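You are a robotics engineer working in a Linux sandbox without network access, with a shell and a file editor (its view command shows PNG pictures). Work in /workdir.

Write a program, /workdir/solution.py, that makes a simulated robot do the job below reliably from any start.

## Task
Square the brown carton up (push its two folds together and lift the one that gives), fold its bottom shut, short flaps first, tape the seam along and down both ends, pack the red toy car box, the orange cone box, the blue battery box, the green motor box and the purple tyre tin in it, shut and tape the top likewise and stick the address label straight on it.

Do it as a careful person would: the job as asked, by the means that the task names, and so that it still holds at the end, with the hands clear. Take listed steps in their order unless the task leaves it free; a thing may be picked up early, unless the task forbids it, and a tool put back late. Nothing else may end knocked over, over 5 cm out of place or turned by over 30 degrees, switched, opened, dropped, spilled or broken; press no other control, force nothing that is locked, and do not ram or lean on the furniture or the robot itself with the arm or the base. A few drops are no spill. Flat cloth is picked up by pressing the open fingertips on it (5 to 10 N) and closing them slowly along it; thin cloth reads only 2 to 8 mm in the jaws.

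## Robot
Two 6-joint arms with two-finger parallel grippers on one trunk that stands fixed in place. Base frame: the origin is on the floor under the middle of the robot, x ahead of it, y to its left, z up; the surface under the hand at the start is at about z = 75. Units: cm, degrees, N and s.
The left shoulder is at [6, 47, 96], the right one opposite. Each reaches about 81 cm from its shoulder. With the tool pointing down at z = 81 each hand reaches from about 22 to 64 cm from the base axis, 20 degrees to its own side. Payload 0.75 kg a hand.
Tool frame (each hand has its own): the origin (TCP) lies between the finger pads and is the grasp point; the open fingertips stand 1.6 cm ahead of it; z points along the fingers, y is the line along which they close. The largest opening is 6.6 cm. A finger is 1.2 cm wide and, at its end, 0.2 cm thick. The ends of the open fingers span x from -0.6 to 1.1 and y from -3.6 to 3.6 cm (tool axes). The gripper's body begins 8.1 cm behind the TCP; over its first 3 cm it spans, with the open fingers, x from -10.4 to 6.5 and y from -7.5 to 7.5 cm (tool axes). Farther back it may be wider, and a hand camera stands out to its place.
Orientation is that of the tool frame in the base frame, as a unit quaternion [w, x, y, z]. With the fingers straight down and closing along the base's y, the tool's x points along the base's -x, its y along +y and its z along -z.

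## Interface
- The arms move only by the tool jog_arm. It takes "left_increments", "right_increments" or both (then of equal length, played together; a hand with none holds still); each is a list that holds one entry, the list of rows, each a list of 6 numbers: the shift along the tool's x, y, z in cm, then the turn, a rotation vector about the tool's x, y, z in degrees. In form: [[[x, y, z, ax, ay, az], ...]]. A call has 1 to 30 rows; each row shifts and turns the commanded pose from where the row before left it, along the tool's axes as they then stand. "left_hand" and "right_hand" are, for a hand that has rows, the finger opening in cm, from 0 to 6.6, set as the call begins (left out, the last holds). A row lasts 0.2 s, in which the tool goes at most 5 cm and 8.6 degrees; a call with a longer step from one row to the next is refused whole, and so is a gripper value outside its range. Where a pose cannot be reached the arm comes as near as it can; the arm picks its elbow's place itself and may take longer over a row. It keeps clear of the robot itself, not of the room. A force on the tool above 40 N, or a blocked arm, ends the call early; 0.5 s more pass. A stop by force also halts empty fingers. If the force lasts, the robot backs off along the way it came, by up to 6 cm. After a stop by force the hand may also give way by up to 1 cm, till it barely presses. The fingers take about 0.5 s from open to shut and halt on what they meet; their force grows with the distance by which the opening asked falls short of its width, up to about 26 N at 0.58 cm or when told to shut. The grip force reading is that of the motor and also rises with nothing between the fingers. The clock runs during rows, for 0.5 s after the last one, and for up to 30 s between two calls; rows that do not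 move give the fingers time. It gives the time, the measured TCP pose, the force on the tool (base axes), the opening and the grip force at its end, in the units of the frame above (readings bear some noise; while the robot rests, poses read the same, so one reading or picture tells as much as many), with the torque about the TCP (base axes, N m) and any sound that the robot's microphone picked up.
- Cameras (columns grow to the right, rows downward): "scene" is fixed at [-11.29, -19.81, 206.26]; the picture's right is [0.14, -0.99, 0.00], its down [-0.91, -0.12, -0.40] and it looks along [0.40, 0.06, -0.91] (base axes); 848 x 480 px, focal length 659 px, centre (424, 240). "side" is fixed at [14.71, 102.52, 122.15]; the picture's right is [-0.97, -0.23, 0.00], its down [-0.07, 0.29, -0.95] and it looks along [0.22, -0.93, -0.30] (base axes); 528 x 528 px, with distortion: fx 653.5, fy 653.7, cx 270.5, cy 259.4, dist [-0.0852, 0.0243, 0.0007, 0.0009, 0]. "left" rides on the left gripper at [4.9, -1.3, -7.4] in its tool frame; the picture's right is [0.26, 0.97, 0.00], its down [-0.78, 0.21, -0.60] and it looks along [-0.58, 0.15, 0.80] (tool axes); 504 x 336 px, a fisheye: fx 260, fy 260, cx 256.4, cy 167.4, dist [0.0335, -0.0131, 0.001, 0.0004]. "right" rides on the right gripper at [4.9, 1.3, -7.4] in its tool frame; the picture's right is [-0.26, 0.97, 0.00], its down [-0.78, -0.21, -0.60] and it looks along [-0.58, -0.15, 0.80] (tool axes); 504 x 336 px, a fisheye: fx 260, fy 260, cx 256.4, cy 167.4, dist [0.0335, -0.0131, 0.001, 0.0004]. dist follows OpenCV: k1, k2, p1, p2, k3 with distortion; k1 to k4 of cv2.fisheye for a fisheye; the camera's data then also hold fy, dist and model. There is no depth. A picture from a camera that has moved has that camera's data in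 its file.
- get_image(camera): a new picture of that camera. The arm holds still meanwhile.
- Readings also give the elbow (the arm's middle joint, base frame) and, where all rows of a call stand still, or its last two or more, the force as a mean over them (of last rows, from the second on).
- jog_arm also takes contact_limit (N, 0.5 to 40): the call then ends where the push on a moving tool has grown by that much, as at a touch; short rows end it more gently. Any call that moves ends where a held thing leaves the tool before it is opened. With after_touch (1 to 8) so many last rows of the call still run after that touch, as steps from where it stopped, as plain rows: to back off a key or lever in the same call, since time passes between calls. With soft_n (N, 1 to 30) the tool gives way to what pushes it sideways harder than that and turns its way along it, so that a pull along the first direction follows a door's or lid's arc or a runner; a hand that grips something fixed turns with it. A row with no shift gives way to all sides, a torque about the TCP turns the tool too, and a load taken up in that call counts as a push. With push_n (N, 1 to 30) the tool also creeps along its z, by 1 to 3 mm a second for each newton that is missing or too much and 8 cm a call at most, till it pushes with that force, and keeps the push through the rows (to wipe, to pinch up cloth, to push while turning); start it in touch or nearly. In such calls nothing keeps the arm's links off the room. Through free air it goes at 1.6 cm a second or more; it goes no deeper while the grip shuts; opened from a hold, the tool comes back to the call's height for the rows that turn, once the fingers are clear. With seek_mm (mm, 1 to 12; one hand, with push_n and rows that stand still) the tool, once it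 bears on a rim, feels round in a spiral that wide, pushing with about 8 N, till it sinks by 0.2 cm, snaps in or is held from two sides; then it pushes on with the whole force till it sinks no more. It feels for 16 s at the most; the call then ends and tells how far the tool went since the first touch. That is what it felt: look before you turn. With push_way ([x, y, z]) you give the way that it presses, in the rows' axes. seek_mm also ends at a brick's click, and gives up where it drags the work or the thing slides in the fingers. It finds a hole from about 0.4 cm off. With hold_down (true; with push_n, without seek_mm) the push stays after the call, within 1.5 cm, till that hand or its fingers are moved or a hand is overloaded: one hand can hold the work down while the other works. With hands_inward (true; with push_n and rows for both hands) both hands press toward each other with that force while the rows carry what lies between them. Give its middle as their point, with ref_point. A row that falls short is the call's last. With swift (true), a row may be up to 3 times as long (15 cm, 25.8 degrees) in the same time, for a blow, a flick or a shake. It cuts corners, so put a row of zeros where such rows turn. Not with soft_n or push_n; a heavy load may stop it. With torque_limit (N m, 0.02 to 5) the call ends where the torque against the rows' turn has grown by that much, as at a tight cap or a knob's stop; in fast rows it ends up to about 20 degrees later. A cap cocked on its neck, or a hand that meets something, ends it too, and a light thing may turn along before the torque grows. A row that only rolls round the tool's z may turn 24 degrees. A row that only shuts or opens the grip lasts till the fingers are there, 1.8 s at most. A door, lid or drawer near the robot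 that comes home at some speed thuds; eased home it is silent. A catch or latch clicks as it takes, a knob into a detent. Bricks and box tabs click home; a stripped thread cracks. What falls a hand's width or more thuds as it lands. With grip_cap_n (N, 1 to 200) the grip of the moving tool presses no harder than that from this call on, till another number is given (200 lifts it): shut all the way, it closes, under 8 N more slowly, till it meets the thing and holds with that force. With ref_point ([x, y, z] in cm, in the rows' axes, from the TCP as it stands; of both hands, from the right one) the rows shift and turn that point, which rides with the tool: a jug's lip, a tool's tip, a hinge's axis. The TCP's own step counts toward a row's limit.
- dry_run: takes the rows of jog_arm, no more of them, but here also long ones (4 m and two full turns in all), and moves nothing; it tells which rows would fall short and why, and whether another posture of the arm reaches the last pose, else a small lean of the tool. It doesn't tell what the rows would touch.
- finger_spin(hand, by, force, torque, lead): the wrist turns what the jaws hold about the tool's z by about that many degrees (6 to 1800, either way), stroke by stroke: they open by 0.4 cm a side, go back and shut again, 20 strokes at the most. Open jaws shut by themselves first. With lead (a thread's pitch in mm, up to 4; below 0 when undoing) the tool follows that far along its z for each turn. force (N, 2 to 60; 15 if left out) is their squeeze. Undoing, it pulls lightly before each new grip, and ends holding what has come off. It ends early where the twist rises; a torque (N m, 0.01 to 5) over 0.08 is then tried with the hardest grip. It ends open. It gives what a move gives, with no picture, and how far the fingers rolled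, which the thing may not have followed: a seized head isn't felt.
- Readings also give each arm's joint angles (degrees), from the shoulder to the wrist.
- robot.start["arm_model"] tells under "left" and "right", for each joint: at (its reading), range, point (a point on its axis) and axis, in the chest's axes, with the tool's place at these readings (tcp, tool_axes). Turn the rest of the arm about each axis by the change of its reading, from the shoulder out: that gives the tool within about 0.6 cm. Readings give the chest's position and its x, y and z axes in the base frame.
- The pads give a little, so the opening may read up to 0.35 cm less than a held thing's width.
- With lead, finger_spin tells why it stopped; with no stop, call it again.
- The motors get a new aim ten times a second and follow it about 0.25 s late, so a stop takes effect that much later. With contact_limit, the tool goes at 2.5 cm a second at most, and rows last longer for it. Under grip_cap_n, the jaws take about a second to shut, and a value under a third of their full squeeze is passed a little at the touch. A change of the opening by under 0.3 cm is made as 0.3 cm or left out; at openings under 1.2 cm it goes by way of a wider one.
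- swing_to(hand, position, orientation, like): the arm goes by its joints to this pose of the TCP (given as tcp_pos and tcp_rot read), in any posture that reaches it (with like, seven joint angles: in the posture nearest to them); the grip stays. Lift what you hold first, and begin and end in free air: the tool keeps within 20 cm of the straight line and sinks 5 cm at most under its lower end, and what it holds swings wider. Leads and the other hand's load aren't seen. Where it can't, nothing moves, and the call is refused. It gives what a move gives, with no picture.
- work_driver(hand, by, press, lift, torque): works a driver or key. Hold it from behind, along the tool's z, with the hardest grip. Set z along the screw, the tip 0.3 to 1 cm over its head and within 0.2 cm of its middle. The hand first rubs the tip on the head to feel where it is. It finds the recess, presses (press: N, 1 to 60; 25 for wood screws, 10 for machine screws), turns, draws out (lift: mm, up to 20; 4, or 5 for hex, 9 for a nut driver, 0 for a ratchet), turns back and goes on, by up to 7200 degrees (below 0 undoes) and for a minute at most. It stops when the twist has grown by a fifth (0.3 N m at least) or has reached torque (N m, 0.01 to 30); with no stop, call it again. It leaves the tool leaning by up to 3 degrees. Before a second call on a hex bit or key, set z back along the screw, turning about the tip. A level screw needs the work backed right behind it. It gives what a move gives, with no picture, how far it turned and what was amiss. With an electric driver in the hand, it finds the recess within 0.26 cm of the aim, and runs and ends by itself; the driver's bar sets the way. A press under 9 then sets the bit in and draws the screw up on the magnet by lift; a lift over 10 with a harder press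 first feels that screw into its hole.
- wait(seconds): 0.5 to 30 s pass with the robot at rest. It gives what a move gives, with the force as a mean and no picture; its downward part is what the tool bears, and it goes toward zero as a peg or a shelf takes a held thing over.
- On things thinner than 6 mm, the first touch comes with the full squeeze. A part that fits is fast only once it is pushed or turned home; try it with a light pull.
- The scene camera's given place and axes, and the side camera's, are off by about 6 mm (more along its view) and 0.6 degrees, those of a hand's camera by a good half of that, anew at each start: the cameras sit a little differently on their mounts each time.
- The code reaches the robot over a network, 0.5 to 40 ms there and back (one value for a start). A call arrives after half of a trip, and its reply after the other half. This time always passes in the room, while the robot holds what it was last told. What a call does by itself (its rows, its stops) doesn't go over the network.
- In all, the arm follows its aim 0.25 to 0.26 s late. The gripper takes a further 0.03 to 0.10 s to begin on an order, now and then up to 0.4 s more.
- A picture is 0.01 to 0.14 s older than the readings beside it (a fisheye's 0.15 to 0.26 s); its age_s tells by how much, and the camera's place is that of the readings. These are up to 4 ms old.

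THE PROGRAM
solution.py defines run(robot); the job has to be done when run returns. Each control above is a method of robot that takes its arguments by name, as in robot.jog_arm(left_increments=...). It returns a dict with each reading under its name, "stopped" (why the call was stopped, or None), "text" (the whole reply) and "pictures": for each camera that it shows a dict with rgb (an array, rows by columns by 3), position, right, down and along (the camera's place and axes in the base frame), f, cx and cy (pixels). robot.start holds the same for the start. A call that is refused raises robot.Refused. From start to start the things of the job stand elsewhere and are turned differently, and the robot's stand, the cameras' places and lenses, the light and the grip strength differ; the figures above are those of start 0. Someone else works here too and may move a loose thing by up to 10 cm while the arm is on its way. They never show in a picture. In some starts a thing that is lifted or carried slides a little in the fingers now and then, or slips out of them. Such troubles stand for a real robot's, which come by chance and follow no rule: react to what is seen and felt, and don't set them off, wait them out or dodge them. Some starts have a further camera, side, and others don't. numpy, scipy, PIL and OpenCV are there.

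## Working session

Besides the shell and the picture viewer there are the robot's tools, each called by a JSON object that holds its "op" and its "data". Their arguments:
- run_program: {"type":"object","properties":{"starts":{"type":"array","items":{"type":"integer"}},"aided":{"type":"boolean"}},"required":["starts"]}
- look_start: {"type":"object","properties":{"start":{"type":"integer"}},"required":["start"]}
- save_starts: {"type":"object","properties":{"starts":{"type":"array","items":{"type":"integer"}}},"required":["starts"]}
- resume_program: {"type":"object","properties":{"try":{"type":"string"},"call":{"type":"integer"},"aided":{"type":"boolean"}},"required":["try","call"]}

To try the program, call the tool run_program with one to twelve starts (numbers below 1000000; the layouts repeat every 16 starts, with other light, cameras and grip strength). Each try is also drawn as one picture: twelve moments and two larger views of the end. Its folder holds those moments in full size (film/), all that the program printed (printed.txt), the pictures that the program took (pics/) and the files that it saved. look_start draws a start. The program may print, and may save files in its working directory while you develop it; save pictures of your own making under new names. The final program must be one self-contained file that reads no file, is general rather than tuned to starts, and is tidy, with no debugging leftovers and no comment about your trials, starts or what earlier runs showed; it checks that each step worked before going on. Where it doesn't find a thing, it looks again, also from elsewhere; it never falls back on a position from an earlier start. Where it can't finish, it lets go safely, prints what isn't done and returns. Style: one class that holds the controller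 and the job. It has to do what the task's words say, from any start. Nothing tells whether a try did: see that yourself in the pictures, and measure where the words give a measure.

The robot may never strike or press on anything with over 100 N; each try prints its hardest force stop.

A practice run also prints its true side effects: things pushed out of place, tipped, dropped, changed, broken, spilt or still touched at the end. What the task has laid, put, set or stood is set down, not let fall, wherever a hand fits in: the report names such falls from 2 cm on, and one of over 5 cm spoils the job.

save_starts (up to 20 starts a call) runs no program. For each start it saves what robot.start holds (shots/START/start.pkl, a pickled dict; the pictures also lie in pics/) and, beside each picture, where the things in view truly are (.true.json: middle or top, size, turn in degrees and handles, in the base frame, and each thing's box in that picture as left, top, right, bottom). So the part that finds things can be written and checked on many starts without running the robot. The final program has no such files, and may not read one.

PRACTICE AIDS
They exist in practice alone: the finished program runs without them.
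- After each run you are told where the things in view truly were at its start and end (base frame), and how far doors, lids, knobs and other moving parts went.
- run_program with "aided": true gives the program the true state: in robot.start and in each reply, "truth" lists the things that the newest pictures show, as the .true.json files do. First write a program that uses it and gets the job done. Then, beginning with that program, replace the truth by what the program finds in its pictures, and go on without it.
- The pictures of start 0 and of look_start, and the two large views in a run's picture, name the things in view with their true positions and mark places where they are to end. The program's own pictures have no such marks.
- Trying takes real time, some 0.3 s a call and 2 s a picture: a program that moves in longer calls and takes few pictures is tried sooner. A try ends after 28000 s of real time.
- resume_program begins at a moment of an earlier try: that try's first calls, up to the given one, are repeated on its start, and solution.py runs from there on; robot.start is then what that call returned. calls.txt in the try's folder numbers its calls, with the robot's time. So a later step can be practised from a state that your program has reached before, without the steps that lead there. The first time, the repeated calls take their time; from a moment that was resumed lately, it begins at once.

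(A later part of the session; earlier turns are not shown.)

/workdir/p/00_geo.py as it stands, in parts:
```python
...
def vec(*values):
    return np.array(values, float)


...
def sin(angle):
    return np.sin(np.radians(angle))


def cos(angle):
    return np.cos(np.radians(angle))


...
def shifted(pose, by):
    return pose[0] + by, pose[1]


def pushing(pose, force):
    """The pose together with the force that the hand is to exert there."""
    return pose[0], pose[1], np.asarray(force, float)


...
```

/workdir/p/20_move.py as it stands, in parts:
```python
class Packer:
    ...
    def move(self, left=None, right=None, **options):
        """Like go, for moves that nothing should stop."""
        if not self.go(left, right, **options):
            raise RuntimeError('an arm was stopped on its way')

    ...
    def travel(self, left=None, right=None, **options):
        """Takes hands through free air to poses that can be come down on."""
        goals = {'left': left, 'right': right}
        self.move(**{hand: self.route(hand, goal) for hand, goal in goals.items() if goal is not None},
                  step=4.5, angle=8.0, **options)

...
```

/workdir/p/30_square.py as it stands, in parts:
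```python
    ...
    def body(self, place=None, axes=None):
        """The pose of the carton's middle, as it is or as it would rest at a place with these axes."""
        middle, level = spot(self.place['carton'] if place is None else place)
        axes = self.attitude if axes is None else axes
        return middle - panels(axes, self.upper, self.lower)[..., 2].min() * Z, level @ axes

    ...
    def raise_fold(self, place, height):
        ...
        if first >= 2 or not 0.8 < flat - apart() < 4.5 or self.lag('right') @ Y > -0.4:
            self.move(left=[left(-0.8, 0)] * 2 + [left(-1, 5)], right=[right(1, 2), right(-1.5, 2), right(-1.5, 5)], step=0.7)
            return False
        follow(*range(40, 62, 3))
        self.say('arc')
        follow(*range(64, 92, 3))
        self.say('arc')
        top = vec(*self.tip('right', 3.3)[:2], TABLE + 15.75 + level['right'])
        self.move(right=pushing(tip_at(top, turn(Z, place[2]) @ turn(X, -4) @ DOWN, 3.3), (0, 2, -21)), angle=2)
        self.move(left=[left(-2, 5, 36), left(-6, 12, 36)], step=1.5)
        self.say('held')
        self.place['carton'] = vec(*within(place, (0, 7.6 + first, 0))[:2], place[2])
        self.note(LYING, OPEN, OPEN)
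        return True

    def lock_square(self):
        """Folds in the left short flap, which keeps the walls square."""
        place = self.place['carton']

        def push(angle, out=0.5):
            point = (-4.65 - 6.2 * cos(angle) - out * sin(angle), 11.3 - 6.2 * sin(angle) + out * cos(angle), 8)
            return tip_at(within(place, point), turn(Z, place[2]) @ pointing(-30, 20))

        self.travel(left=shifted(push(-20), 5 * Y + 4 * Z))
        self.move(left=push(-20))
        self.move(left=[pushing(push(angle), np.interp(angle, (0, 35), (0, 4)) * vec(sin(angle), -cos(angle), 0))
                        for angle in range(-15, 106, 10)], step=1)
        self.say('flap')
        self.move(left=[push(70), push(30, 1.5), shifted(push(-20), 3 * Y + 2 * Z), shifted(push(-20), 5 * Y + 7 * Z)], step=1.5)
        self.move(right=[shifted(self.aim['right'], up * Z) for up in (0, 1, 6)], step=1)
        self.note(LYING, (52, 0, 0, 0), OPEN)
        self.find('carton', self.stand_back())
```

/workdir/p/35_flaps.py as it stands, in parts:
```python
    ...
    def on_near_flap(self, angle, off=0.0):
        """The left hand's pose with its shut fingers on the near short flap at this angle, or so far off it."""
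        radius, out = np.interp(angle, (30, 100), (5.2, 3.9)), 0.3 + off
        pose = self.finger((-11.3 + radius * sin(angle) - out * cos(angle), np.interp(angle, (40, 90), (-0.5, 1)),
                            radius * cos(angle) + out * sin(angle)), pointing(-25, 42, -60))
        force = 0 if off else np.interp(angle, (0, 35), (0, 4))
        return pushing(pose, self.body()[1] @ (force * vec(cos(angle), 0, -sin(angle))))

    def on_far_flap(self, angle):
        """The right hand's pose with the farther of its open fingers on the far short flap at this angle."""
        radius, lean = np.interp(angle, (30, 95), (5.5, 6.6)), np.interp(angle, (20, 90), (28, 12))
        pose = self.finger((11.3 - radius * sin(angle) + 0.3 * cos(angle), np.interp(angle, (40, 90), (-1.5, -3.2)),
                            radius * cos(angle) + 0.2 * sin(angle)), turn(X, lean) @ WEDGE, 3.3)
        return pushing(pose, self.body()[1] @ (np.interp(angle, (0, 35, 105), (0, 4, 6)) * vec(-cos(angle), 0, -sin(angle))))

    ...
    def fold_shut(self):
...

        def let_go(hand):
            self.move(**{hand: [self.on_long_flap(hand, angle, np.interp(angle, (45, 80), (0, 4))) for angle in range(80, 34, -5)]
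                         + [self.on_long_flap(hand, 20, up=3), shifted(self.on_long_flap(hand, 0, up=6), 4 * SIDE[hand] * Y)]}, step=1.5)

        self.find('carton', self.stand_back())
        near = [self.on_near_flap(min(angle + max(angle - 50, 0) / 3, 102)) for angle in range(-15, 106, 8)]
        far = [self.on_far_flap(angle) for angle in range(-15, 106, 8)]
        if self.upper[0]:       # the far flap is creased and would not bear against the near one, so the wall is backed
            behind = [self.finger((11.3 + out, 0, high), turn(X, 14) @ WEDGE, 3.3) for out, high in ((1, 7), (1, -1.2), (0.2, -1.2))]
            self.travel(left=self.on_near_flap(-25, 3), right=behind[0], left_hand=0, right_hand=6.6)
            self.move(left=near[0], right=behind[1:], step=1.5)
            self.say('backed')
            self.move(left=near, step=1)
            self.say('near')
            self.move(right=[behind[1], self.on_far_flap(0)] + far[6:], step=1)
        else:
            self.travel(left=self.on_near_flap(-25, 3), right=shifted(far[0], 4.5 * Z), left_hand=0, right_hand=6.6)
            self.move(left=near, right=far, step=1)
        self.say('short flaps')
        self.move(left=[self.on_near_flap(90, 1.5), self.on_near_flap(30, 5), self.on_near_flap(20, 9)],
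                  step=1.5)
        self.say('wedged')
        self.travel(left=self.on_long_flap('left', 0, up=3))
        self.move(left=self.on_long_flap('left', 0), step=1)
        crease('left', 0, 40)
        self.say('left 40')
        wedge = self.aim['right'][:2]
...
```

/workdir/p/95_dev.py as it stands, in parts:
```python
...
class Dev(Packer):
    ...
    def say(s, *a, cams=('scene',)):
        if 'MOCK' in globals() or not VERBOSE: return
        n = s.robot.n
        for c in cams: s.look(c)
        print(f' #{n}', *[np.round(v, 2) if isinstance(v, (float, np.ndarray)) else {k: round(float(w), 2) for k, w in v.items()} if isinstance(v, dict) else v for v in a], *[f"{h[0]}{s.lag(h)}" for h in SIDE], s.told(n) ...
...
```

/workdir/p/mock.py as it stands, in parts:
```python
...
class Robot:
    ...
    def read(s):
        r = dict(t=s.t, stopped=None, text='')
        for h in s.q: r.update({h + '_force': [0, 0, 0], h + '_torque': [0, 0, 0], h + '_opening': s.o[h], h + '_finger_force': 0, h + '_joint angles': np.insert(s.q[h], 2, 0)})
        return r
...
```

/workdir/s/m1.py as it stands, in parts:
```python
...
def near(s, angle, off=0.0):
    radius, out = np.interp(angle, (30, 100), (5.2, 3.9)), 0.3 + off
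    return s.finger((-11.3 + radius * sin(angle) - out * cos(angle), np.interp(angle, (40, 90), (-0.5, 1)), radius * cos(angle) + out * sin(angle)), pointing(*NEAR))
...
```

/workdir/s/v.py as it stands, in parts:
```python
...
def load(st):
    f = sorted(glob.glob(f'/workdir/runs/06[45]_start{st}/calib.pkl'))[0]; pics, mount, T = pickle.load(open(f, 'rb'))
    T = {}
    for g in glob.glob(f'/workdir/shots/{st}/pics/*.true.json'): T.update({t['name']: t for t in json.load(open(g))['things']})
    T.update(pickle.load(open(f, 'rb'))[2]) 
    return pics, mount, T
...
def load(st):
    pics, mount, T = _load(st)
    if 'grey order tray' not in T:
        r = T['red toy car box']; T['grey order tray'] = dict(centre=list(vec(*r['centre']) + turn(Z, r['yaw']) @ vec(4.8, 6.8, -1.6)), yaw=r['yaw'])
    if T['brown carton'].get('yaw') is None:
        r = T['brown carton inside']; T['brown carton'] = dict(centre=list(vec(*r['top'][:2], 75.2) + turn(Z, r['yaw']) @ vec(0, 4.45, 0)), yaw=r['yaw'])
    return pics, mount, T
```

{"op": "run_program", "data": {"starts": [0,11,12], "aided": true}}

```text
start 0: the program ran to its end; ended at 286 s after 145 calls; force stops 0; side effects: none; picture: runs/074_start0/film.png
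truly, at the start (base frame, cm): brown carton middle [42.5, -19.2, 75.2], turned -86.0 degrees; red toy car box middle [32.7, 14.3, 77.2], turned -90.0 degrees; brown carton inside top [38.1, -19.5, 82.8], turned -86.0 degrees; orange cone box middle [40.1, 14.7, 77.0], turned -90.0 degrees; blue battery box middle [47.0, 11.5, 77.2], turned -90.0 degrees; green motor box middle [41.1, 3.5, 76.9], turned -90.0 degrees; purple tyre tin middle [33.1, 3.1, 77.2], turned -90.0 degrees; address label middle [62.0, 3.2, 82.5], turned -94.0 degrees; brown carton left bottom flap middle [33.8, -16.3, 75.8], turned to 0.0 degrees (shut 90.0, open 0.0); brown carton left wall middle [42.2, -15.7, 75.8], turned to 2.0 degrees (shut 90.0, open 0.0); brown carton front bottom flap middle [33.6, -19.9, 75.2], turned to 0.0 degrees (shut 90.0, open 0.0); brown carton left top flap middle [50.7, -15.0, 75.8], turned to 0.0 degrees (shut 90.0, open 0.0); brown carton front top flap middle [51.4, -18.5, 75.2], turned to 0.0 degrees (shut 90.0, open 0.0); brown carton back wall middle [43.7, -34.1, 76.1], turned to 178.0 degrees (shut 90.0, open 0.0); brown carton back bottom flap middle [34.8, -34.8, 76.1], turned to 0.0 degrees (shut 90.0, open 0.0); grey order tray middle [39.5, 9.5, 75.6], turned -90.0 degrees
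truly, at the end (base frame, cm): brown carton middle [43.4, -9.3, 87.6], turned 174.0 degrees; red toy car box middle [32.7, 14.3, 77.2], turned -90.0 degrees; brown carton inside top [42.6, -16.9, 92.1], turned 174.0 degrees; orange cone box middle [40.1, 14.7, 77.0], turned -90.0 degrees; blue battery box middle [47.0, 11.5, 77.2], turned -90.0 degrees; green motor box middle [41.1, 3.5, 76.9], turned -90.0 degrees; purple tyre tin middle [33.1, 3.1, 77.2], turned -90.0 degrees; address label middle [62.0, 3.2, 82.5], turned -94.0 degrees; red tape gun middle [43.9, -50.9, 77.9], turned -7.0 degrees; grey order tray middle [39.5, 9.5, 75.6], turned -90.0 degrees; brown carton back wall middle [41.6, -24.6, 87.6], turned to 90.7 degrees (shut 90.0, open 0.0); brown carton front bottom flap middle [43.2, -11.4, 95.9], turned to 33.5 degrees (shut 90.0, open 0.0); brown carton back bottom flap middle [41.8, -22.1, 95.6], turned to 40.1 degrees (shut 90.0, open 0.0); brown carton back top flap middle [41.6, -24.5, 78.8], turned to 1.5 degrees (shut 90.0, open 0.0); brown carton front top flap middle [43.4, -9.4, 78.8], turned to 0.5 degrees (shut 90.0, open 0.0); brown carton right bottom flap middle [35.1, -16.2, 92.5], turned to 86.7 degrees (shut 90.0, open 0.0)
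truly, parts that move: brown carton left bottom flap turns from 90 (shut) to 0 (open) degrees: 0 at the start, 0 to 118.4 on the way, 86 at the end; brown carton left wall turns from 90 (shut) to 0 (open) degrees: 2 at the start, 2 to 90 on the way, 89.3 at the end; brown carton front bottom flap turns from 90 (shut) to 0 (open) degrees: 0 at the start, -2.9 to 88.9 on the way, 33.5 at the end; brown carton left top flap turns from 90 (shut) to 0 (open) degrees: 0 at the start, 0 to 0 on the way, 0 at the end; brown carton front top flap turns from 90 (shut) to 0 (open) degrees: 0 at the start, -0.1 to 1 on the way, 0.5 at the end; brown carton back wall turns from 90 (shut) to 0 (open) degrees: 178 at the start, 90 to 178 on the way, 90.7 at the end; brown carton back bottom flap turns from 90 (shut) to 0 (open) degrees: 0 at the start, -6.9 to 85 on the way, 40.1 at the end; reverse button slides from 0 (shut) to 2 (open) mm: -0 at the start, -0 to -0 on the way, -0 at the end
9 found tape gun [ 47.3 -50.3  -7.7] 0.3 
 #49 found carton [ 42.8 -26.8   4.9] 0.3 C[42.5, -19.2, 75.2] -86.0 t0 
 #57 found tape gun [ 47.3 -50.3  -7.7] 0.0 
 #57 found carton [ 42.7 -24.9  -1.1] 1.9 C[43.1, -17.2, 75.2] -91.0 t0 rw=2
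 #67 at folds {'left': -0.08, 'right': -0.07} 0.75 37.38 l[0.3 0.1 0.3] r[ 0.5 -0.8  0.1] C[43.1, -16.6, 75.3] -91.0 t0 lw=2 rw=2
 #69 pushed -0.35 l[0.9 1.1 0.3] r[ 0.6 -1.9  0.2] C[43.6, -16.5, 75.2] -92.0 t0 lw=16 rw=16
 #71 pushed -1.72 l[0.9 0.9 0.3] r[ 0.7 -1.4  0.6] C[43.7, -16.5, 75.3] -92.0 t0 lw=37 rw=37
 #73 arc l[0.9 0.7 0.2] r[ 0.9 -1.4  0.9] C[43.6, -16.5, 75.3] -91.0 t1 lw=59 rw=59
 #75 arc l[ 0.2  0.7 -0.9] r[ 0.8 -0.2  1.3] C[43.2, -16.1, 75.2] -89.0 t0 lw=90 rw=90
 #78 held l[-0.1  0.1 -0.6] r[ 0.   0.  -0.2] C[43.2, -16.1, 75.2] -89.0 t0 lw=90 rw=90
== square_up #79 t=146
 #82 flap l[-0.6 -0.3 -0.4] r[ 0.4 -0.3 -0.2] C[43.8, -16.0, 75.2] -92.0 t0 bb=-2 lb=94 lw=87 rw=87
 #91 found carton [ 43.4 -17.1  -2.5] 0.8 C[43.8, -15.9, 75.3] -92.0 t1 lb=47 lw=85 rw=85
== lock_square #91 t=174
 #95 taken l[ 0.1 -0.   0.7] r[ 0.   0.2 -0.3] C[43.8, -15.9, 75.2] -92.0 t1 bb=2 fb=-1 lb=47 lw=86 rw=86
== stand_up #101 t=201
 #107 found carton [ 42.  -17.   -4.2] 1.3 C[43.6, -9.3, 87.6] 176.0 t90 bb=-1 fb=-3
 #110 backed l[0.1 0.1 0.2] r[ 0.1 -0.1  0.1] C[42.9, -8.1, 87.6] 173.0 t90 bb=-1 fb=-1 lb=118 lw=87 rw=87
 #112 near l[-0.1 -0.5  1.4] r[ 0.1 -0.3  0. ] C[43.7, -8.7, 87.6] 176.0 t90 bb=-1 fb=-1 lb=113 lw=87 rb=78 rw=87
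 #114 short flaps l[-0.2 -0.4  1. ] r[0.2 0.2 1.3] C[43.7, -9.0, 87.6] 174.0 t90 bb=-5 fb=-1 lb=92 lw=88 rb=86 rw=88
 #116 wedged l[ 0.  -0.  -0.2] r[0.1 0.2 1.2] C[43.8, -9.0, 87.7] 174.0 t90 bb=-6 bt=-1 fb=-1 lb=92 lw=87 rb=81 rw=87
 #120 left 40 l[-0.2 -0.1 -0.5] r[0.2 0.  1.1] C[43.8, -9.2, 87.6] 174.0 t90 bb=-7 fb=40 lb=93 lw=87 rb=83 rw=87
 #122 out l[-0.2 -0.1 -0.5] r[ 0.1  0.2 -0.5] C[43.8, -9.2, 87.6] 174.0 t90 bb=-1 fb=41 lb=93 lw=87 rb=83 rw=87
 #124 left 85 l[-0.4 -0.  -0.9] r[-0.   0.1 -0.5] C[43.8, -9.2, 87.6] 174.0 t90 bb=-1 fb=89 lb=90 rb=90 rw=87
 #132 found carton [ 42.3 -17.   -6. ] 0.3 C[43.7, -9.2, 87.6] 174.0 t90 bb=-1 fb=41 rb=83
 #135 right 40 l[-0.2  0.2  0. ] r[ 0.2 -0.1 -0. ] C[43.6, -8.7, 87.6] 173.0 t90 bb=33 fb=32 lb=85 lw=90 rb=85 rw=90
 #137 right 85 l[-0.2  0.2  0.1] r[-0.1 -0.2 -0.5] C[43.3, -9.5, 87.6] 174.0 t90 bb=85 fb=34 lb=89 lw=90 rb=89 rw=90
 #145 found carton [ 42.1 -17.1  -6.3] 0.2 C[43.4, -9.3, 87.6] 174.0 t90 bb=40 bt=2 fb=34 rb=87
== fold_shut #145 t=286

start 11: the program ran to its end; ended at 260 s after 135 calls; force stops 0; side effects: none; picture: runs/074_start11/film.png
truly, at the start (base frame, cm): brown carton middle [41.1, -3.0, 75.2], turned -92.0 degrees; red toy car box middle [27.7, 29.3, 77.2], turned -90.0 degrees; brown carton inside top [36.6, -2.9, 82.8], turned -92.0 degrees; orange cone box middle [35.1, 29.7, 77.0], turned -90.0 degrees; blue battery box middle [42.0, 26.5, 77.2], turned -90.0 degrees; green motor box middle [36.1, 18.5, 76.9], turned -90.0 degrees; purple tyre tin middle [28.1, 18.1, 77.2], turned -90.0 degrees; address label middle [53.8, 17.8, 82.5], turned -86.0 degrees; grey order tray middle [34.5, 24.5, 75.6], turned -90.0 degrees; brown carton left bottom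 flap middle [32.7, 0.8, 75.8], turned to 0.0 degrees (shut 90.0, open 0.0); brown carton front bottom flap middle [32.2, -2.7, 75.2], turned to 0.0 degrees (shut 90.0, open 0.0); brown carton left wall middle [41.2, 0.5, 75.8], turned to 2.0 degrees (shut 90.0, open 0.0); label feeder middle [56.4, 18.0, 78.7], turned -86.0 degrees; remote control middle [56.2, 44.0, 76.3], turned -86.0 degrees; brown carton back bottom flap middle [31.8, -17.7, 76.1], turned to 0.0 degrees (shut 90.0, open 0.0); brown carton left top flap middle [49.7, 0.2, 75.8], turned to 0.0 degrees (shut 90.0, open 0.0)
truly, at the end (base frame, cm): brown carton middle [41.9, -6.6, 87.6], turned 173.0 degrees; red toy car box middle [27.7, 29.3, 77.2], turned -90.0 degrees; brown carton inside top [41.0, -14.3, 92.1], turned 173.0 degrees; orange cone box middle [35.1, 29.7, 77.0], turned -90.0 degrees; blue battery box middle [42.0, 26.5, 77.2], turned -90.0 degrees; green motor box middle [36.1, 18.5, 76.9], turned -90.0 degrees; purple tyre tin middle [28.1, 18.1, 77.2], turned -90.0 degrees; address label middle [53.8, 17.8, 82.5], turned -86.0 degrees; red tape gun middle [42.2, -40.5, 77.9], turned 8.0 degrees; grey order tray middle [34.5, 24.5, 75.6], turned -90.0 degrees; brown carton back wall middle [39.9, -21.9, 87.6], turned to 90.9 degrees (shut 90.0, open 0.0); label feeder middle [56.4, 18.0, 78.7], turned -86.0 degrees; brown carton front bottom flap middle [41.6, -8.9, 95.7], turned to 37.3 degrees (shut 90.0, open 0.0); brown carton back bottom flap middle [40.2, -19.4, 95.6], turned to 40.2 degrees (shut 90.0, open 0.0); brown carton front top flap middle [41.9, -6.7, 78.8], turned to 0.8 degrees (shut 90.0, open 0.0); brown carton back top flap middle [39.9, -21.8, 78.8],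 turned to 1.5 degrees (shut 90.0, open 0.0)
truly, parts that move: brown carton left bottom flap turns from 90 (shut) to 0 (open) degrees: 0 at the start, 0 to 106.1 on the way, 86.6 at the end; brown carton front bottom flap turns from 90 (shut) to 0 (open) degrees: 0 at the start, -4.9 to 90.1 on the way, 37.3 at the end; brown carton left wall turns from 90 (shut) to 0 (open) degrees: 2 at the start, 2 to 92 on the way, 89.1 at the end; brown carton back bottom flap turns from 90 (shut) to 0 (open) degrees: 0 at the start, -6.1 to 85.1 on the way, 40.2 at the end; brown carton left top flap turns from 90 (shut) to 0 (open) degrees: 0 at the start, 0 to 0 on the way, 0 at the end; brown carton right bottom flap turns from 90 (shut) to 0 (open) degrees: -0 at the start, -0 to 89.8 on the way, 86.8 at the end; brown carton right wall turns from 90 (shut) to 0 (open) degrees: 2 at the start, 2 to 92 on the way, 89.6 at the end; brown carton back wall turns from 90 (shut) to 0 (open) degrees: 178 at the start, 88 to 178 on the way, 90.9 at the end
== get_bearings #40 t=81
 #44 found tape gun [ 46.5 -38.4   7.3] 0.2 
 #44 found carton [ 41.3 -10.   -0.9] 0.2 C[41.1, -3.0, 75.2] -92.0 t0 rw=2
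 #55 at folds {'left': 0.4, 'right': -0.11} 0.89 37.21 l[0.2 0.1 0.4] r[ 0.5 -0.6  0.1] C[41.2, -2.3, 75.2] -92.0 t0 lw=2 rw=2
 #57 pushed -0.33 l[0.6 1.  0.3] r[ 0.8 -2.1 -0.3] C[41.3, -2.2, 75.2] -92.0 t0 lw=15 rw=15
 #59 pushed -1.99 l[0.7 0.9 0.4] r[ 1.  -1.3  0.7] C[41.4, -2.2, 75.3] -92.0 t0 lw=39 rw=39
 #61 arc l[0.6 0.7 0.2] r[ 1.  -0.8  1.4] C[41.4, -2.2, 75.3] -92.0 t1 lw=62 rw=62
 #63 arc l[ 0.1  0.7 -0.6] r[ 0.9 -0.3  1.4] C[41.1, -1.9, 75.2] -90.0 t0 lw=90 rw=90
 #66 held l[-0.   0.2 -0.4] r[ 0.1  0.3 -0.2] C[41.1, -1.9, 75.2] -90.0 t0 lw=92 rw=92
== square_up #67 t=120
 #70 flap l[-0.1  0.   0. ] r[ 0.6 -0.1 -0.1] C[42.0, -1.7, 75.2] -94.0 t0 lb=94 lw=89 rw=89
 #80 found carton [42.  -2.5 -3.8] 1.1 C[42.0, -1.6, 75.3] -94.0 t0 lb=47 lw=85 rw=85
== lock_square #80 t=150
 #84 taken l[0.3 0.1 1. ] r[0.1 0.2 0.1] C[42.0, -1.5, 75.3] -94.0 t1 fb=-2 lb=47 lw=85 rw=85
== stand_up #90 t=176
 #96 found carton [ 41.8 -12.2  -3.9] 0.9 C[42.9, -5.1, 87.6] 176.0 t90 fb=-3
 #99 backed l[ 0.1 -0.2  0.1] r[ 0.3 -0.1 -0.1] C[43.0, -5.2, 87.6] 176.0 t90 fb=-3 lb=48 lw=84 rw=84
 #101 near l[-1.3 -0.9  2.7] r[ 0.7 -0.5 -0. ] C[43.2, -6.1, 87.6] 179.0 t90 bb=-6 fb=-5 lb=48 lw=82 rb=52 rw=82
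 #103 short flaps l[-0.9 -0.7  2.1] r[ 1.  -0.1  2.3] C[43.2, -6.6, 87.6] 175.0 t90 bb=-2 fb=-4 lb=80 lw=87 rb=72 rw=87
 #105 wedged l[ 0.1 -0.  -0.2] r[ 0.8 -0.3  1.2] C[42.7, -6.7, 87.6] 175.0 t90 fb=-1 lb=92 lw=88 rb=81 rw=88
 #109 left 40 l[-0.1 -0.2  0.4] r[ 0.3 -0.4 -0.1] C[42.2, -6.8, 87.6] 175.0 t90 bb=-4 fb=39 lb=106 lw=87 rb=90 rw=87
 #111 out l[-0.1 -0.3 -0.4] r[-0.2  0.1 -0.1] C[42.2, -6.3, 87.6] 174.0 t90 bb=-1 fb=48 lb=94 lw=87 rb=84 rw=87
 #113 left 85 l[-0.2 -0.2 -0. ] r[-0.3  0.  -0. ] C[42.1, -6.9, 87.6] 174.0 t90 bb=-1 fb=90 ft=2 lb=90 rb=90 rw=87
 #121 found carton [ 41.2 -13.9  -6. ] 1.7 C[42.2, -6.6, 87.6] 173.0 t90 bb=-1 bt=1 fb=44 ft=2
 #125 right 40 l[-0.2 -0.   0.1] r[ 0.1 -0.2 -0. ] C[42.0, -6.1, 87.6] 173.0 t90 bb=33 fb=37 lb=86 lw=90 rb=85 rw=90
 #127 right 85 l[-0.2 -0.   0.2] r[-0.1 -0.2 -0.5] C[41.8, -6.9, 87.6] 173.0 t90 bb=85 fb=37 lb=89 lw=90 rb=89 rw=90
 #135 found carton [ 41.2 -13.8  -6.1] 0.1 C[41.9, -6.6, 87.6] 173.0 t90 bb=40 bt=2 fb=37
== fold_shut #135 t=260

start 12: the program ran to its end; ended at 276 s after 142 calls; force stops 0; side effects: none; picture: runs/074_start12/film.png
truly, at the start (base frame, cm): red toy car box middle [42.7, 24.3, 77.2], turned -90.0 degrees; brown carton inside top [47.1, -11.0, 82.8], turned -95.0 degrees; orange cone box middle [50.1, 24.7, 77.0], turned -90.0 degrees; blue battery box middle [57.0, 21.5, 77.2], turned -90.0 degrees; green motor box middle [51.1, 13.5, 76.9], turned -90.0 degrees; purple tyre tin middle [43.1, 13.1, 77.2], turned -90.0 degrees; address label middle [68.2, 12.8, 82.5], turned -85.0 degrees; brown carton left bottom flap middle [43.4, -7.2, 75.8], turned to 0.0 degrees (shut 90.0, open 0.0); brown carton front bottom flap middle [42.7, -10.7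, 75.2], turned to 0.0 degrees (shut 90.0, open 0.0); brown carton back bottom flap middle [41.5, -25.6, 76.1], turned to 0.0 degrees (shut 90.0, open 0.0); grey order tray middle [49.5, 19.5, 75.6], turned -90.0 degrees; brown carton right bottom flap middle [41.6, -29.1, 75.4], turned to -0.0 degrees (shut 90.0, open 0.0); brown carton left wall middle [51.8, -7.9, 75.8], turned to 2.0 degrees (shut 90.0, open 0.0); brown carton back wall middle [50.4, -26.3, 76.1], turned to 178.0 degrees (shut 90.0, open 0.0); brown carton right wall middle [50.1, -29.8, 75.4], turned to 2.0 degrees (shut 90.0, open 0.0)
truly, at the end (base frame, cm): brown carton middle [45.8, -6.8, 87.6], turned 174.0 degrees; red toy car box middle [42.7, 24.3, 77.2], turned -90.0 degrees; brown carton inside top [45.0, -14.5, 92.1], turned 174.0 degrees; orange cone box middle [50.1, 24.7, 77.0], turned -90.0 degrees; blue battery box middle [57.0, 21.5, 77.2], turned -90.0 degrees; green motor box middle [51.1, 13.5, 76.9], turned -90.0 degrees; purple tyre tin middle [46.1, 12.4, 77.2], turned -91.0 degrees; address label middle [68.2, 12.8, 82.5], turned -85.0 degrees; grey order tray middle [49.5, 19.5, 75.6], turned -90.0 degrees; red tape gun middle [53.4, -45.0, 77.9], turned -9.0 degrees; brown carton back wall middle [43.9, -22.1, 87.6], turned to 91.1 degrees (shut 90.0, open 0.0); brown carton front bottom flap middle [45.6, -8.9, 95.9], turned to 32.7 degrees (shut 90.0, open 0.0); brown carton back bottom flap middle [44.2, -19.6, 95.6], turned to 41.0 degrees (shut 90.0, open 0.0); brown carton back top flap middle [44.0, -22.0, 78.8], turned to 1.4 degrees (shut 90.0, open 0.0); brown carton front top flap middle [45.8, -6.9, 78.8], turned to 1.0 degrees (shut 90.0, open 0.0);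 brown carton right bottom flap middle [37.5, -13.8, 92.5], turned to 87.2 degrees (shut 90.0, open 0.0)
truly, parts that move: brown carton left bottom flap turns from 90 (shut) to 0 (open) degrees: 0 at the start, 0 to 108.5 on the way, 86.5 at the end; brown carton front bottom flap turns from 90 (shut) to 0 (open) degrees: 0 at the start, -5.3 to 87.3 on the way, 32.7 at the end; brown carton back bottom flap turns from 90 (shut) to 0 (open) degrees: 0 at the start, -6 to 85.8 on the way, 41 at the end; brown carton right bottom flap turns from 90 (shut) to 0 (open) degrees: -0 at the start, -0 to 94.4 on the way, 87.2 at the end; brown carton left wall turns from 90 (shut) to 0 (open) degrees: 2 at the start, 2 to 90.3 on the way, 88.9 at the end; brown carton back wall turns from 90 (shut) to 0 (open) degrees: 178 at the start, 89.7 to 178 on the way, 91.1 at the end; brown carton right wall turns from 90 (shut) to 0 (open) degrees: 2 at the start, 2 to 90.3 on the way, 88.9 at the end; brown carton left top flap turns from 90 (shut) to 0 (open) degrees: 0 at the start, 0 to 0 on the way, 0 at the end
82
 #44 found tape gun [ 57.4 -44.6 -10.2] 0.3 
 #44 found carton [ 51.2 -19.   -4.6] 0.1 C[51.6, -11.4, 75.2] -95.0 t0 rw=2
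 #52 found tape gun [ 57.3 -44.6 -10.3] 0.1 
 #52 found carton [ 47.6 -17.2  -0.4] 4.1 C[47.4, -9.6, 75.2] -91.0 t0 rw=2
 #63 at folds {'left': -0.19, 'right': 0.01} 0.87 37.4 l[0.4 0.2 0.2] r[ 0.5 -0.6  0.1] C[47.5, -9.0, 75.3] -90.0 t0 lw=2 rw=2
 #65 pushed -0.22 l[0.9 1.2 0.2] r[ 0.7 -2.1 -0.1] C[47.8, -8.9, 75.2] -90.0 t0 lw=16 rw=16
 #67 pushed -1.69 l[0.9 1.  0.2] r[ 0.9 -1.5  0.6] C[47.9, -9.0, 75.3] -90.0 t0 lw=38 rw=38
 #69 arc l[0.8 0.7 0.1] r[ 0.9 -1.2  1.1] C[47.9, -9.0, 75.3] -90.0 t1 lw=60 rw=60
 #71 arc l[ 0.5  0.6 -0.3] r[ 0.8 -0.5  1.3] C[47.5, -8.6, 75.2] -88.0 t0 lw=89 rw=89
 #74 held l[ 0.1 -0.1  0. ] r[ 0.   0.2 -0.2] C[47.6, -8.6, 75.2] -89.0 t0 lw=90 rw=90
== square_up #75 t=136
 #78 flap l[-0.4 -0.3  0.1] r[ 0.6 -0.2 -0.2] C[48.7, -8.7, 75.2] -94.0 t0 bb=3 lb=85 lw=87 rw=87
 #87 found carton [ 48.8 -10.   -4.9] 1.8 C[48.7, -8.6, 75.3] -94.0 t1 lb=42 lw=84 rw=84
== lock_square #87 t=165
 #91 taken l[0.1 0.  0.1] r[ 0.1  0.  -0.2] C[48.7, -8.6, 75.3] -94.0 t1 bb=3 fb=-2 lb=42 lw=84 rw=84
== stand_up #97 t=191
 #103 found carton [ 45.2 -12.2  -4.3] 1.2 C[46.2, -4.7, 87.6] 176.0 t90 fb=-3
 #106 backed l[-0.   0.1  0. ] r[ 0.1 -0.1 -0.2] C[46.6, -4.6, 87.6] 176.0 t90 fb=-5 lb=50 lw=82 rw=82
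 #108 near l[-0.2 -0.5  2.2] r[ 0.3 -0.3 -0.1] C[46.0, -5.7, 87.6] -179.0 t90 bb=-6 fb=-4 lb=49 lw=84 rb=59 rw=84
 #110 short flaps l[-0.2 -0.3  0.4] r[ 0.  -0.1 -0.1] C[45.8, -6.7, 87.6] 175.0 t90 bb=-2 fb=-2 lb=107 lw=87 rb=93 rw=87
 #112 wedged l[ 0.1 -0.   0.1] r[-0.  -0.1 -0.4] C[45.9, -6.7, 87.6] 174.0 t90 bb=-2 fb=-2 lb=108 lw=87 rb=94 rw=87
 #116 left 40 l[-0.2 -0.  -0.6] r[-0.  -0.2 -0.5] C[45.9, -6.8, 87.6] 174.0 t90 bb=-2 fb=36 lb=108 lw=87 rb=94 rw=87
 #118 out l[-0.3 -0.1 -0.7] r[-0.1  0.1 -0.1] C[45.9, -6.8, 87.6] 174.0 t90 bb=-2 fb=37 lb=89 lw=87 rb=82 rw=87
 #120 left 85 l[-0.3  0.  -1. ] r[-0.2  0.  -0.1] C[46.0, -6.4, 87.6] 174.0 t90 bb=-2 fb=87 ft=4 lb=90 rb=89 rw=87
 #128 found carton [ 45.  -14.5  -5.5] 2.3 C[46.1, -6.7, 87.6] 174.0 t90 bb=-1 fb=41 lb=89 rb=83
 #132 right 40 l[-0.2  0.1 -0. ] r[ 0.2 -0.1  0.1] C[45.9, -6.2, 87.6] 174.0 t90 bb=32 fb=32 lb=85 lw=90 rb=85 rw=90
 #134 right 85 l[-0.2  0.1 -0. ] r[-0.  -0.2 -0.6] C[45.7, -7.1, 87.6] 174.0 t90 bb=86 fb=33 lb=89 lw=89 rb=90 rw=89
 #142 found carton [ 44.9 -14.5  -5.9] 0.1 C[45.8, -6.8, 87.6] 174.0 t90 bb=41 bt=1 fb=33 rb=87
== fold_shut #142 t=276
```

```bash
cd /workdir
cat dev/e39.py | head -40; ls runs/060*/pics runs/061*/pics runs/062*/pics | head -80; cat dev/m
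```

```text
FROM='050'; CALL=179
def run(robot):
    d = Bot(robot); C, K = d.stand(A(40.3, -12.1, 75), turn(Z, 5)); zh = 17.35
    S = lambda v, z: tipped(C + K @ A(8, v, z), K @ aim(-80, 33, 180))
    d.go(left=[S(12, 29), S(13, 12), S(10, 8)]); d.go(left=S(2.3, 8), step=.6, touch='l'); d.go(left=[S(12, 12), S(12, 29)]); C, K = d.stand(C, turn(Z, -12))
    if 'MOCK' in globals(): K = turn(Z, -15); C = A(40.3, -14, 75)
    G = turn(Z, 8) @ DOWN; u = turn(Z, 8) @ X; p = A(39.2, -41.9, 78.4)
    d.to('right', (p + 22 * Z, G), 5); d.go(right=(p + 5 * Z, G)); d.pic('right'); d.go(right=(p, G), step=1.5)
    d.go(right=[d.aim['right']] * 7, ro=0, touch='r', quiet=False, grip_cap_n=9)
    d.go(right=[(p + u * 21 * (1 - np.cos(r)) + Z * 21 * np.sin(r), G) for r in np.radians([10, 20, 30])], step=1, quiet=False); off, Gt = gripped(d)
    d.go(right=[d.aim['right']] * 4, ro=0, grip_cap_n=200, quiet=False); print(d.last['right_finger_force'])
    if 'MOCK' in globals(): g = np.radians(60); h = A(-np.sin(g), 0, np.cos(g)); off, Gt = 19.4 * h - 2.7 * Y, np.column_stack([h, Y, np.cross(h, Y)])
    print(off, Gt)
    def Q(u, z, psi=0, v=0):
        W = K @ turn(Y, -psi); R = np.column_stack([-W[:, 2], W[:, 0], -W[:, 1]]) @ Gt.T
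        return (C + K @ A(u, v, zh + .75 + z) - R @ off, R)
    p, R = d.aim['right']; c = p + R @ off; T = turn(G[:, 1], 20)
    d.go(right=(c + T @ (p - c) + 2 * Z, T @ R), ang=4); d.go(right=Q(8, -3, 0, -24), ang=5, quiet=False); o2, G2 = gripped(d, 'side', C, K); print(o2, G2); d.pic('scene'); d.pic('right')
    P = lambda v, z, u=-3, el=27: tipped(C + K @ A(u, v, zh + .45 + z), K @ aim(-70, el, 180))
    d.go(left=P(-2.4, 8))
    for z in (1, -2, -5): d.go(left=P(-2.4, z), step=.6, touch='l', quiet=False); d.tr('side')
runs/060_start11/pics:
208_side.json
208_side.png
209_side.json
209_side.png
213_side.json
213_side.png
217_right.json
217_right.png
221_side.json
221_side.png
226_side.json
226_side.png
227_scene.json
227_scene.png
228_right.json
228_right.png
231_side.json
231_side.png
233_side.json
233_side.png
235_side.json
235_side.png

runs/061_start11/pics:
229_right.json
229_right.png
230_side.json
230_side.png
233_side.json
233_side.png
235_side.json
235_side.png
237_side.json
237_side.png
238_side.json
238_side.png
240_side.json
240_side.png
243_side.json
243_side.png
245_side.json
245_side.png
247_side.json
247_side.png
249_side.json
249_side.png
251_side.json
251_side.png
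253_side.json
253_side.png
255_side.json
255_side.png

runs/062_start11/pics:
257_side.json
257_side.png
258_side.json
258_side.png
267_side.json
267_side.png
270_side.json
270_side.png
272_side.json
272_side.png
274_side.json
274_side.png
276_side.json
276_side.png
280_scene.json
280_scene.png
282_side.json
282_side.png
285_scene.json
285_scene.png
286_side.json
286_side.png
288_left.json
288_left.png
290_left.json
#!/usr/bin/env python3
"""m [-r RUNPREFIX] [-o out] cols width cam/i,j,k[/x0,y0,x1,y1] ...   (cam: scene side left right film or a glob of saved files; index 'a' = all, 'i:j' slice; start pictures left out)"""
import sys, cv2, numpy as np, os, glob
a = sys.argv[1:]; run = ''; out = '/workdir/v/a.png'
while a[0].startswith('-'):
    if a[0] == '-r': run = a[1]
    if a[0] == '-o': out = '/workdir/v/' + a[1] + '.png'
    a = a[2:]
run = sorted(glob.glob(f'/workdir/runs/{run}*'))[-1]
cols, w = int(a[0]), int(a[1]); ims = []
if os.path.exists(out): os.remove(out)
for spec in a[2:]:
    cam, *r = spec.split('/')
    if cam == 'film': fs = sorted(glob.glob(f'{run}/film/*.png'))
    elif cam in ('scene', 'side', 'left', 'right'): fs = [f for f in sorted(glob.glob(f'{run}/pics/*_{cam}.png'), key=lambda f: int(os.path.basename(f).split('_')[0])) if '/000_' not in f]
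    else: fs = sorted(glob.glob(f'{run}/{cam}.png') + glob.glob(f'{run}/{cam}.jpg'))
    sel = []
    for i in (r[0] if r else 'a').split(','):
        if i == 'a': sel += fs
        elif ':' in i: sel += fs[slice(*[int(v) if v else None for v in i.split(':')])]
        elif -len(fs) <= int(i) < len(fs): sel.append(fs[int(i)])
    for f in sel:
        im = cv2.imread(f)
        if len(r) > 1:
            x0, y0, x1, y1 = map(int, r[1].split(',')); im = im[y0:y1, x0:x1]
        g = im.astype(float) / 255
        im = (np.clip(g / max(np.percentile(g, 99), .3), 0, 1) ** 0.75 * 255).astype('uint8')
        im = cv2.resize(im, (w, round(im.shape[0] * w / im.shape[1])), interpolation=cv2.INTER_CUBIC if w > im.shape[1] else cv2.INTER_AREA)
        cv2.putText(im, os.path.basename(f)[:-4], (4, 14), 0, .5, (0, 255, 255), 1)
        ims.append(im)
rows = []
for i in range(0, len(ims), cols):
    r = ims[i:i + cols]; h = max(m.shape[0] for m in r)
    r = np.hstack([np.pad(m, ((0, h - m.shape[0]), (0, 0), (0, 0))) for m in r]); rows.append(np.pad(r, ((0, 0), (0, cols * w - r.shape[1]), (0, 0))))
cv2.imwrite(out, np.vstack(rows)); print(run, len(ims), np.vstack(rows).shape)
```

```bash
cd /workdir; dev/m -r 060 2 620 right/a scene/0/380,60,780,327 side/4; python - <<'E'
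import re
f='/workdir/p/35_flaps.py'; s=open(f).read()
a=s.index("        if self.upper[0]:"); b=s.index("        self.say('short flaps')")
s=s[:a]+"""        self.travel(left=self.on_near_flap(-25, 3), right=shifted(self.on_far_flap(max(self.upper[0] - 30, -15)), 4.5 * Z),
                    left_hand=0, right_hand=6.6)
        if self.upper[0]:       # a creased far flap cannot bear against the near one; pressed down, it pins the carton
            self.move(left=near[0], right=[self.on_far_flap(angle, 3.8) for angle in range(20, 101, 10)], step=1)
            self.say('pinned')
            self.move(left=near, step=1)
            self.say('near')
            self.move(right=far[-1], step=1)
        else:
            self.move(left=near, right=far, step=1)
"""+s[b:]
s=s.replace("def on_far_flap(self, angle):","def on_far_flap(self, angle, radius=None):")
s=s.replace("radius, lean = np.interp(angle, (30, 95), (5.5, 6.6)), np.interp(angle, (20, 90), (28, 12))","radius, lean = radius or np.interp(angle, (30, 95), (5.5, 6.6)), np.interp(angle, (20, 90), (28, 12))")
s=s.replace("np.interp(angle, (0, 35, 105), (0, 4, 6)) * vec(-cos(angle), 0, -sin(angle))))","force * vec(-cos(angle), 0, -sin(angle))))")
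s=s.replace("        return pushing(pose, self.body()[1] @ (force * vec(-cos","        force = np.interp(angle - self.upper[0], (0, 35, 105), (0, 26, 38)) / radius\n        return pushing(pose, self.body()[1] @ (force * vec(-cos")
open(f,'w').write(s)
f='/workdir/p/30_square.py'; s=open(f).read()
s=s.replace("(0, 2, -21)","(0, 3, -19)").replace("6.2 * cos(angle)","5.5 * cos(angle)").replace("6.2 * sin(angle)","5.5 * sin(angle)").replace("range(-15, 106, 10)], step=1)\n        self.say('flap')","range(-10, 101, 10)], step=1)\n        self.say('flap')").replace("(52, 0, 0, 0)","(48, 0, 0, 0)")
open(f,'w').write(s)
E
sed -n 40,120p p/35_flaps.py | grep -n "def on_far" -A8
```

```text
/workdir/runs/060_start11 4 (1033, 1240, 3)
11:    def on_far_flap(self, angle, radius=None):
12-        """The right hand's pose with the farther of its open fingers on the far short flap at this angle."""
13-        radius, lean = radius or np.interp(angle, (30, 95), (5.5, 6.6)), np.interp(angle, (20, 90), (28, 12))
14-        pose = self.finger((11.3 - radius * sin(angle) + 0.3 * cos(angle), np.interp(angle, (40, 90), (-1.5, -3.2)),
15-                            radius * cos(angle) + 0.2 * sin(angle)), turn(X, lean) @ WEDGE, 3.3)
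16-        force = np.interp(angle - self.upper[0], (0, 35, 105), (0, 26, 38)) / radius
17-        return pushing(pose, self.body()[1] @ (force * vec(-cos(angle), 0, -sin(angle))))
18-
19-    def on_long_flap(self, hand, angle, force=0.0, up=0.0):
```

View /workdir/v/a.png

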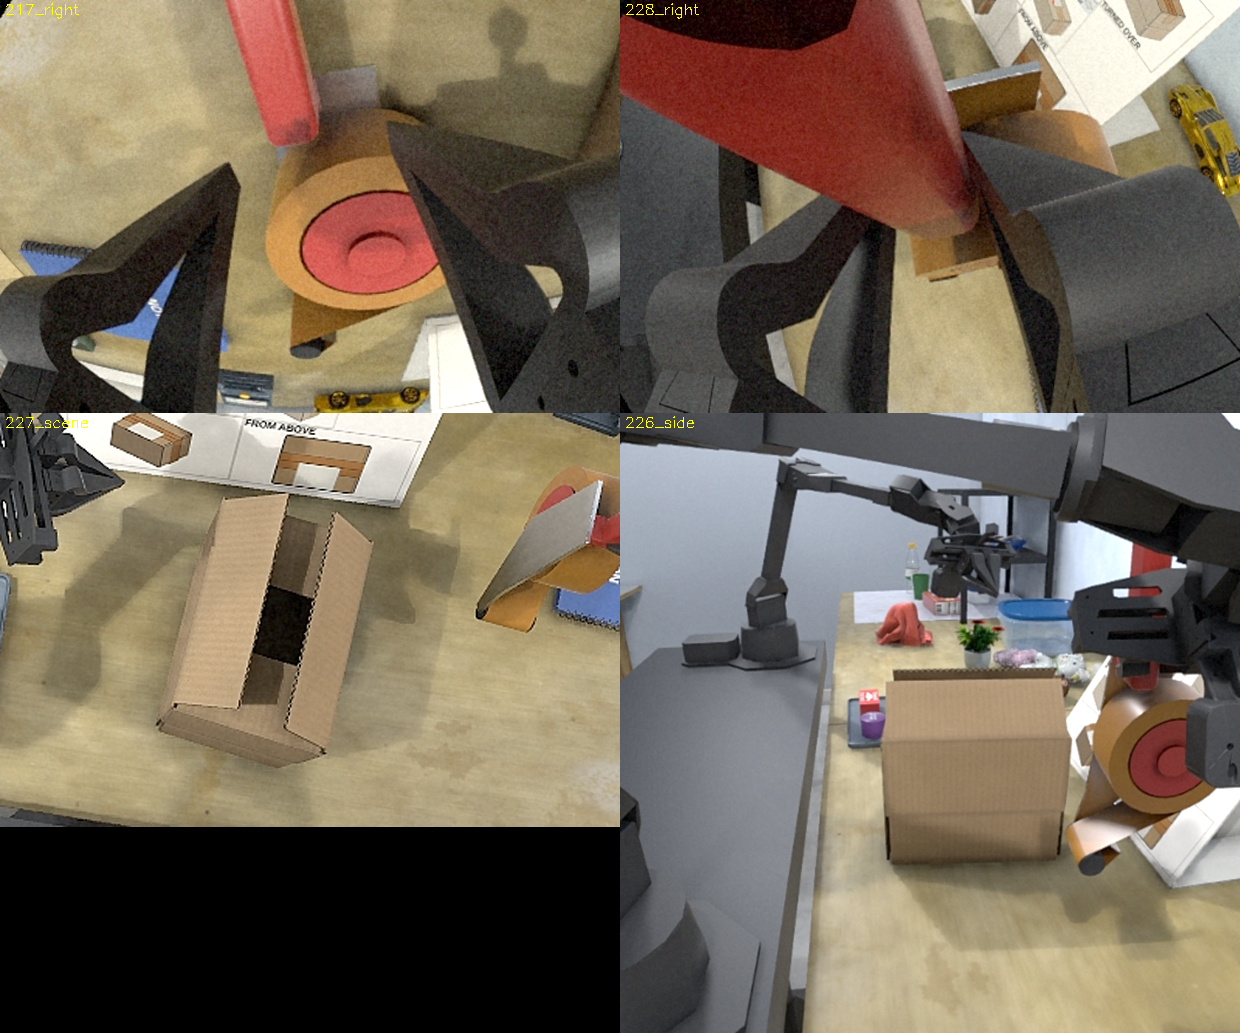

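```bash
cd /workdir; grep -n "def gripped" -A14 dev/*.py | head -30; cat runs/060_start11/printed.txt | head -30; python - <<'E'
import json,glob
for f in glob.glob('/workdir/shots/11/pics/*.true.json')+glob.glob('/workdir/shots/3/pics/*.true.json'):
    for t in json.load(open(f))['things']:
        if 'gun' in t['name'] or 'label' in t['name']: print(f[-22:], t)
E
```

```text
dev/flaplib.py:28:def gripped(d, cam='side', C=None, K=None):
dev/flaplib.py-29-    """roller's middle and gun axes (h, b, a) in the tool frame, from the truth"""
dev/flaplib.py-30-    p, R = d.pose('right')
dev/flaplib.py-31-    if 'MOCK' in globals(): g = np.radians(80); h = A(-np.sin(g), 0, np.cos(g)); return 25.5 * h - 2.3 * Y, np.column_stack([h, Y, np.cross(h, Y)])
dev/flaplib.py-32-    d.hush = 1; t = d.tr(cam)['red tape gun']; d.hush = 0; c = A(*t['handles'][0]); w = A(*t['centre']) - c; a = unit(np.cross(w, R[:, 1])); h = turn(a, -11.3) @ unit(w); b = np.cross(a, h)
dev/flaplib.py-33-    P = c + 23.3 * h - 2.7 * b; print('      roller', (P if C is None else (P - C) @ K - A(0, 0, 18.1)).round(1), 'lean', round(np.degrees(np.arcsin(h[0]))), round(np.degrees(np.arcsin(h[1]))), 'ty', d.last['right_torque'][1], 'ez', d.err('right')[2].round(1), d.last.get('sound') or '')
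dev/flaplib.py-34-    return R.T @ (P - p), R.T @ np.column_stack([h, b, a])
   [180] ([39.3, -4.4, 87.6], -173.0, 90) bb=45 fb=46 ft=2 lb=89 rb=89 rw=87 
   [184] ([41.7, -8.0, 87.6], 174.0, 90) bb=45 fb=46 ft=1 lb=89 rb=89 rw=87 
#189 r p=[ 39.2 -42.   78.3] e=[ 0.  -0.1 -0.1] r=[0 0 0] F=[-3  0  2] o=2.3 j=[  9  20 123   0  38   1] 
#190 r p=[ 41.8 -41.5  88.3] e=[-0.1 -0.  -0.6] r=[0 1 0] F=[ 0  0 -8] o=2.2 j=[  9  10 112   0  58   1] 
      roller [ 56.2 -42.6  77.3] lean 54 5 ty -0.1 ez -0.6 
#192 r p=[ 42.  -41.5  88.9] e=[ 0. -0. -0.] r=[0 0 0] F=[ 0  1 -9] o=2.2 j=[  9  10 112   0  59   1] 
30.8
[-14.21  -3.    10.86] [[-0.82 -0.02 -0.57]
 [-0.02  1.    0.  ]
 [ 0.57  0.01 -0.82]]
#194 r p=[ 48.8 -41.4 107.7] e=[ 0.  -0.1 -0.3] r=[0 1 0] F=[10 -2 -3] o=2.2 j=[-14  13  85  54  92  78] 
      roller [  8.3 -23.6  -4.2] lean 2 2 ty 0.16 ez -0.3 
[-14.56  -2.51  11.94] [[-0.79  0.02 -0.61]
 [ 0.03  1.    0.  ]
 [ 0.61 -0.02 -0.79]]
#199 l p=[ 37.2 -16.3  95.1] e=[-0.  -0.1  0.8] r=[-1 -1  0] F=[ 0 -3  5] o=0.0 j=[ 60  43  66  64  16 109] 
   [200] ([41.8, -6.5, 87.6], 174.0, 86) bb=42 fb=85 lb=90 rb=89 rw=87 
#201 l p=[ 37.1 -16.5  93.9] e=[-0.1 -0.3  2.6] r=[-2 -1  0] F=[-4  3 13] o=0.0 j=[60 44 67 76 15 97] 
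   [202] ([41.8, -6.3, 87.5], 174.0, 89) bb=42 bt=2 fb=90 lb=90 rb=90 rw=87 
#203 l p=[ 36.9 -17.1  93.9] e=[-0.3 -0.9  5.6] r=[-4 -3 -1] F=[-6  3 22] o=0.0 j=[60 45 67 89 14 83] 
   [204] ([41.8, -6.9, 87.6], 174.0, 90) bb=42 fb=90 lb=90 rb=90 rw=87 
ics/000_side.true.json {'name': 'address label', 'centre': [53.8, 17.8, 82.5], 'size': [7.6, 11.4, 0.0], 'yaw': -86.0, 'tilt': 0, 'foot_top_z': [82.4, 82.6], 'box': [299, 231, 357, 246]}
ics/000_side.true.json {'name': 'label feeder', 'centre': [56.4, 18.0, 78.7], 'size': [12.0, 11.8, 7.5], 'yaw': -86.0, 'tilt': 0, 'foot_top_z': [75.0, 82.5], 'box': [307, 228, 372, 279]}
cs/000_scene.true.json {'name': 'address label', 'centre': [53.8, 17.8, 82.5], 'size': [7.6, 11.4, 0.0], 'yaw': -86.0, 'tilt': 0, 'foot_top_z': [82.4, 82.6], 'box': [339, 75, 388, 140]}
cs/000_scene.true.json {'name': 'label feeder', 'centre': [56.4, 18.0, 78.7], 'size': [12.0, 11.8, 7.5], 'yaw': -86.0, 'tilt': 0, 'foot_top_z': [75.0, 82.5], 'box': [329, 61, 403, 137]}
cs/000_right.true.json {'name': 'address label', 'centre': [53.8, 17.8, 82.5], 'size': [7.6, 11.4, 0.0], 'yaw': -86.0, 'tilt': 0, 'foot_top_z': [82.4, 82.6], 'box': [373, 191, 379, 204]}
cs/000_right.true.json {'name': 'label feeder', 'centre': [56.4, 18.0, 78.7], 'size': [12.0, 11.8, 7.5], 'yaw': -86.0, 'tilt': 0, 'foot_top_z': [75.0, 82.5], 'box': [345, 145, 383, 216]}
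ics/000_left.true.json {'name': 'address label', 'centre': [53.8, 17.8, 82.5], 'size': [7.6, 11.4, 0.0], 'yaw': -86.0, 'tilt': 0, 'foot_top_z': [82.4, 82.6], 'box': [127, 190, 133, 203]}
ics/000_left.true.json {'name': 'label feeder', 'centre': [56.4, 18.0, 78.7], 'size': [12.0, 11.8, 7.5], 'yaw': -86.0, 'tilt': 0, 'foot_top_z': [75.0, 82.5], 'box': [75, 129, 166, 220]}
ics/000_side.true.json {'name': 'address label', 'centre': [59.4, 12.7, 82.5], 'size': [7.6, 11.4, 0.0], 'yaw': -83.0, 'tilt': 0, 'foot_top_z': [82.4, 82.6], 'box': [290, 239, 345, 255]}
cs/000_scene.true.json {'name': 'address label', 'centre': [59.4, 12.7, 82.5], 'size': [7.6, 11.4, 0.0], 'yaw': -83.0, 'tilt': 0, 'foot_top_z': [82.4, 82.6], 'box': [352, 133, 391, 180]}
cs/000_right.true.json {'name': 'address label', 'centre': [59.4, 12.7, 82.5], 'size': [7.6, 11.4, 0.0], 'yaw': -83.0, 'tilt': 0, 'foot_top_z': [82.4, 82.6]}
ics/000_left.true.json {'name': 'address label', 'centre': [59.4, 12.7, 82.5], 'size': [7.6, 11.4, 0.0], 'yaw': -83.0, 'tilt': 0, 'foot_top_z': [82.4, 82.6], 'box': [125, 209, 140, 235]}
```

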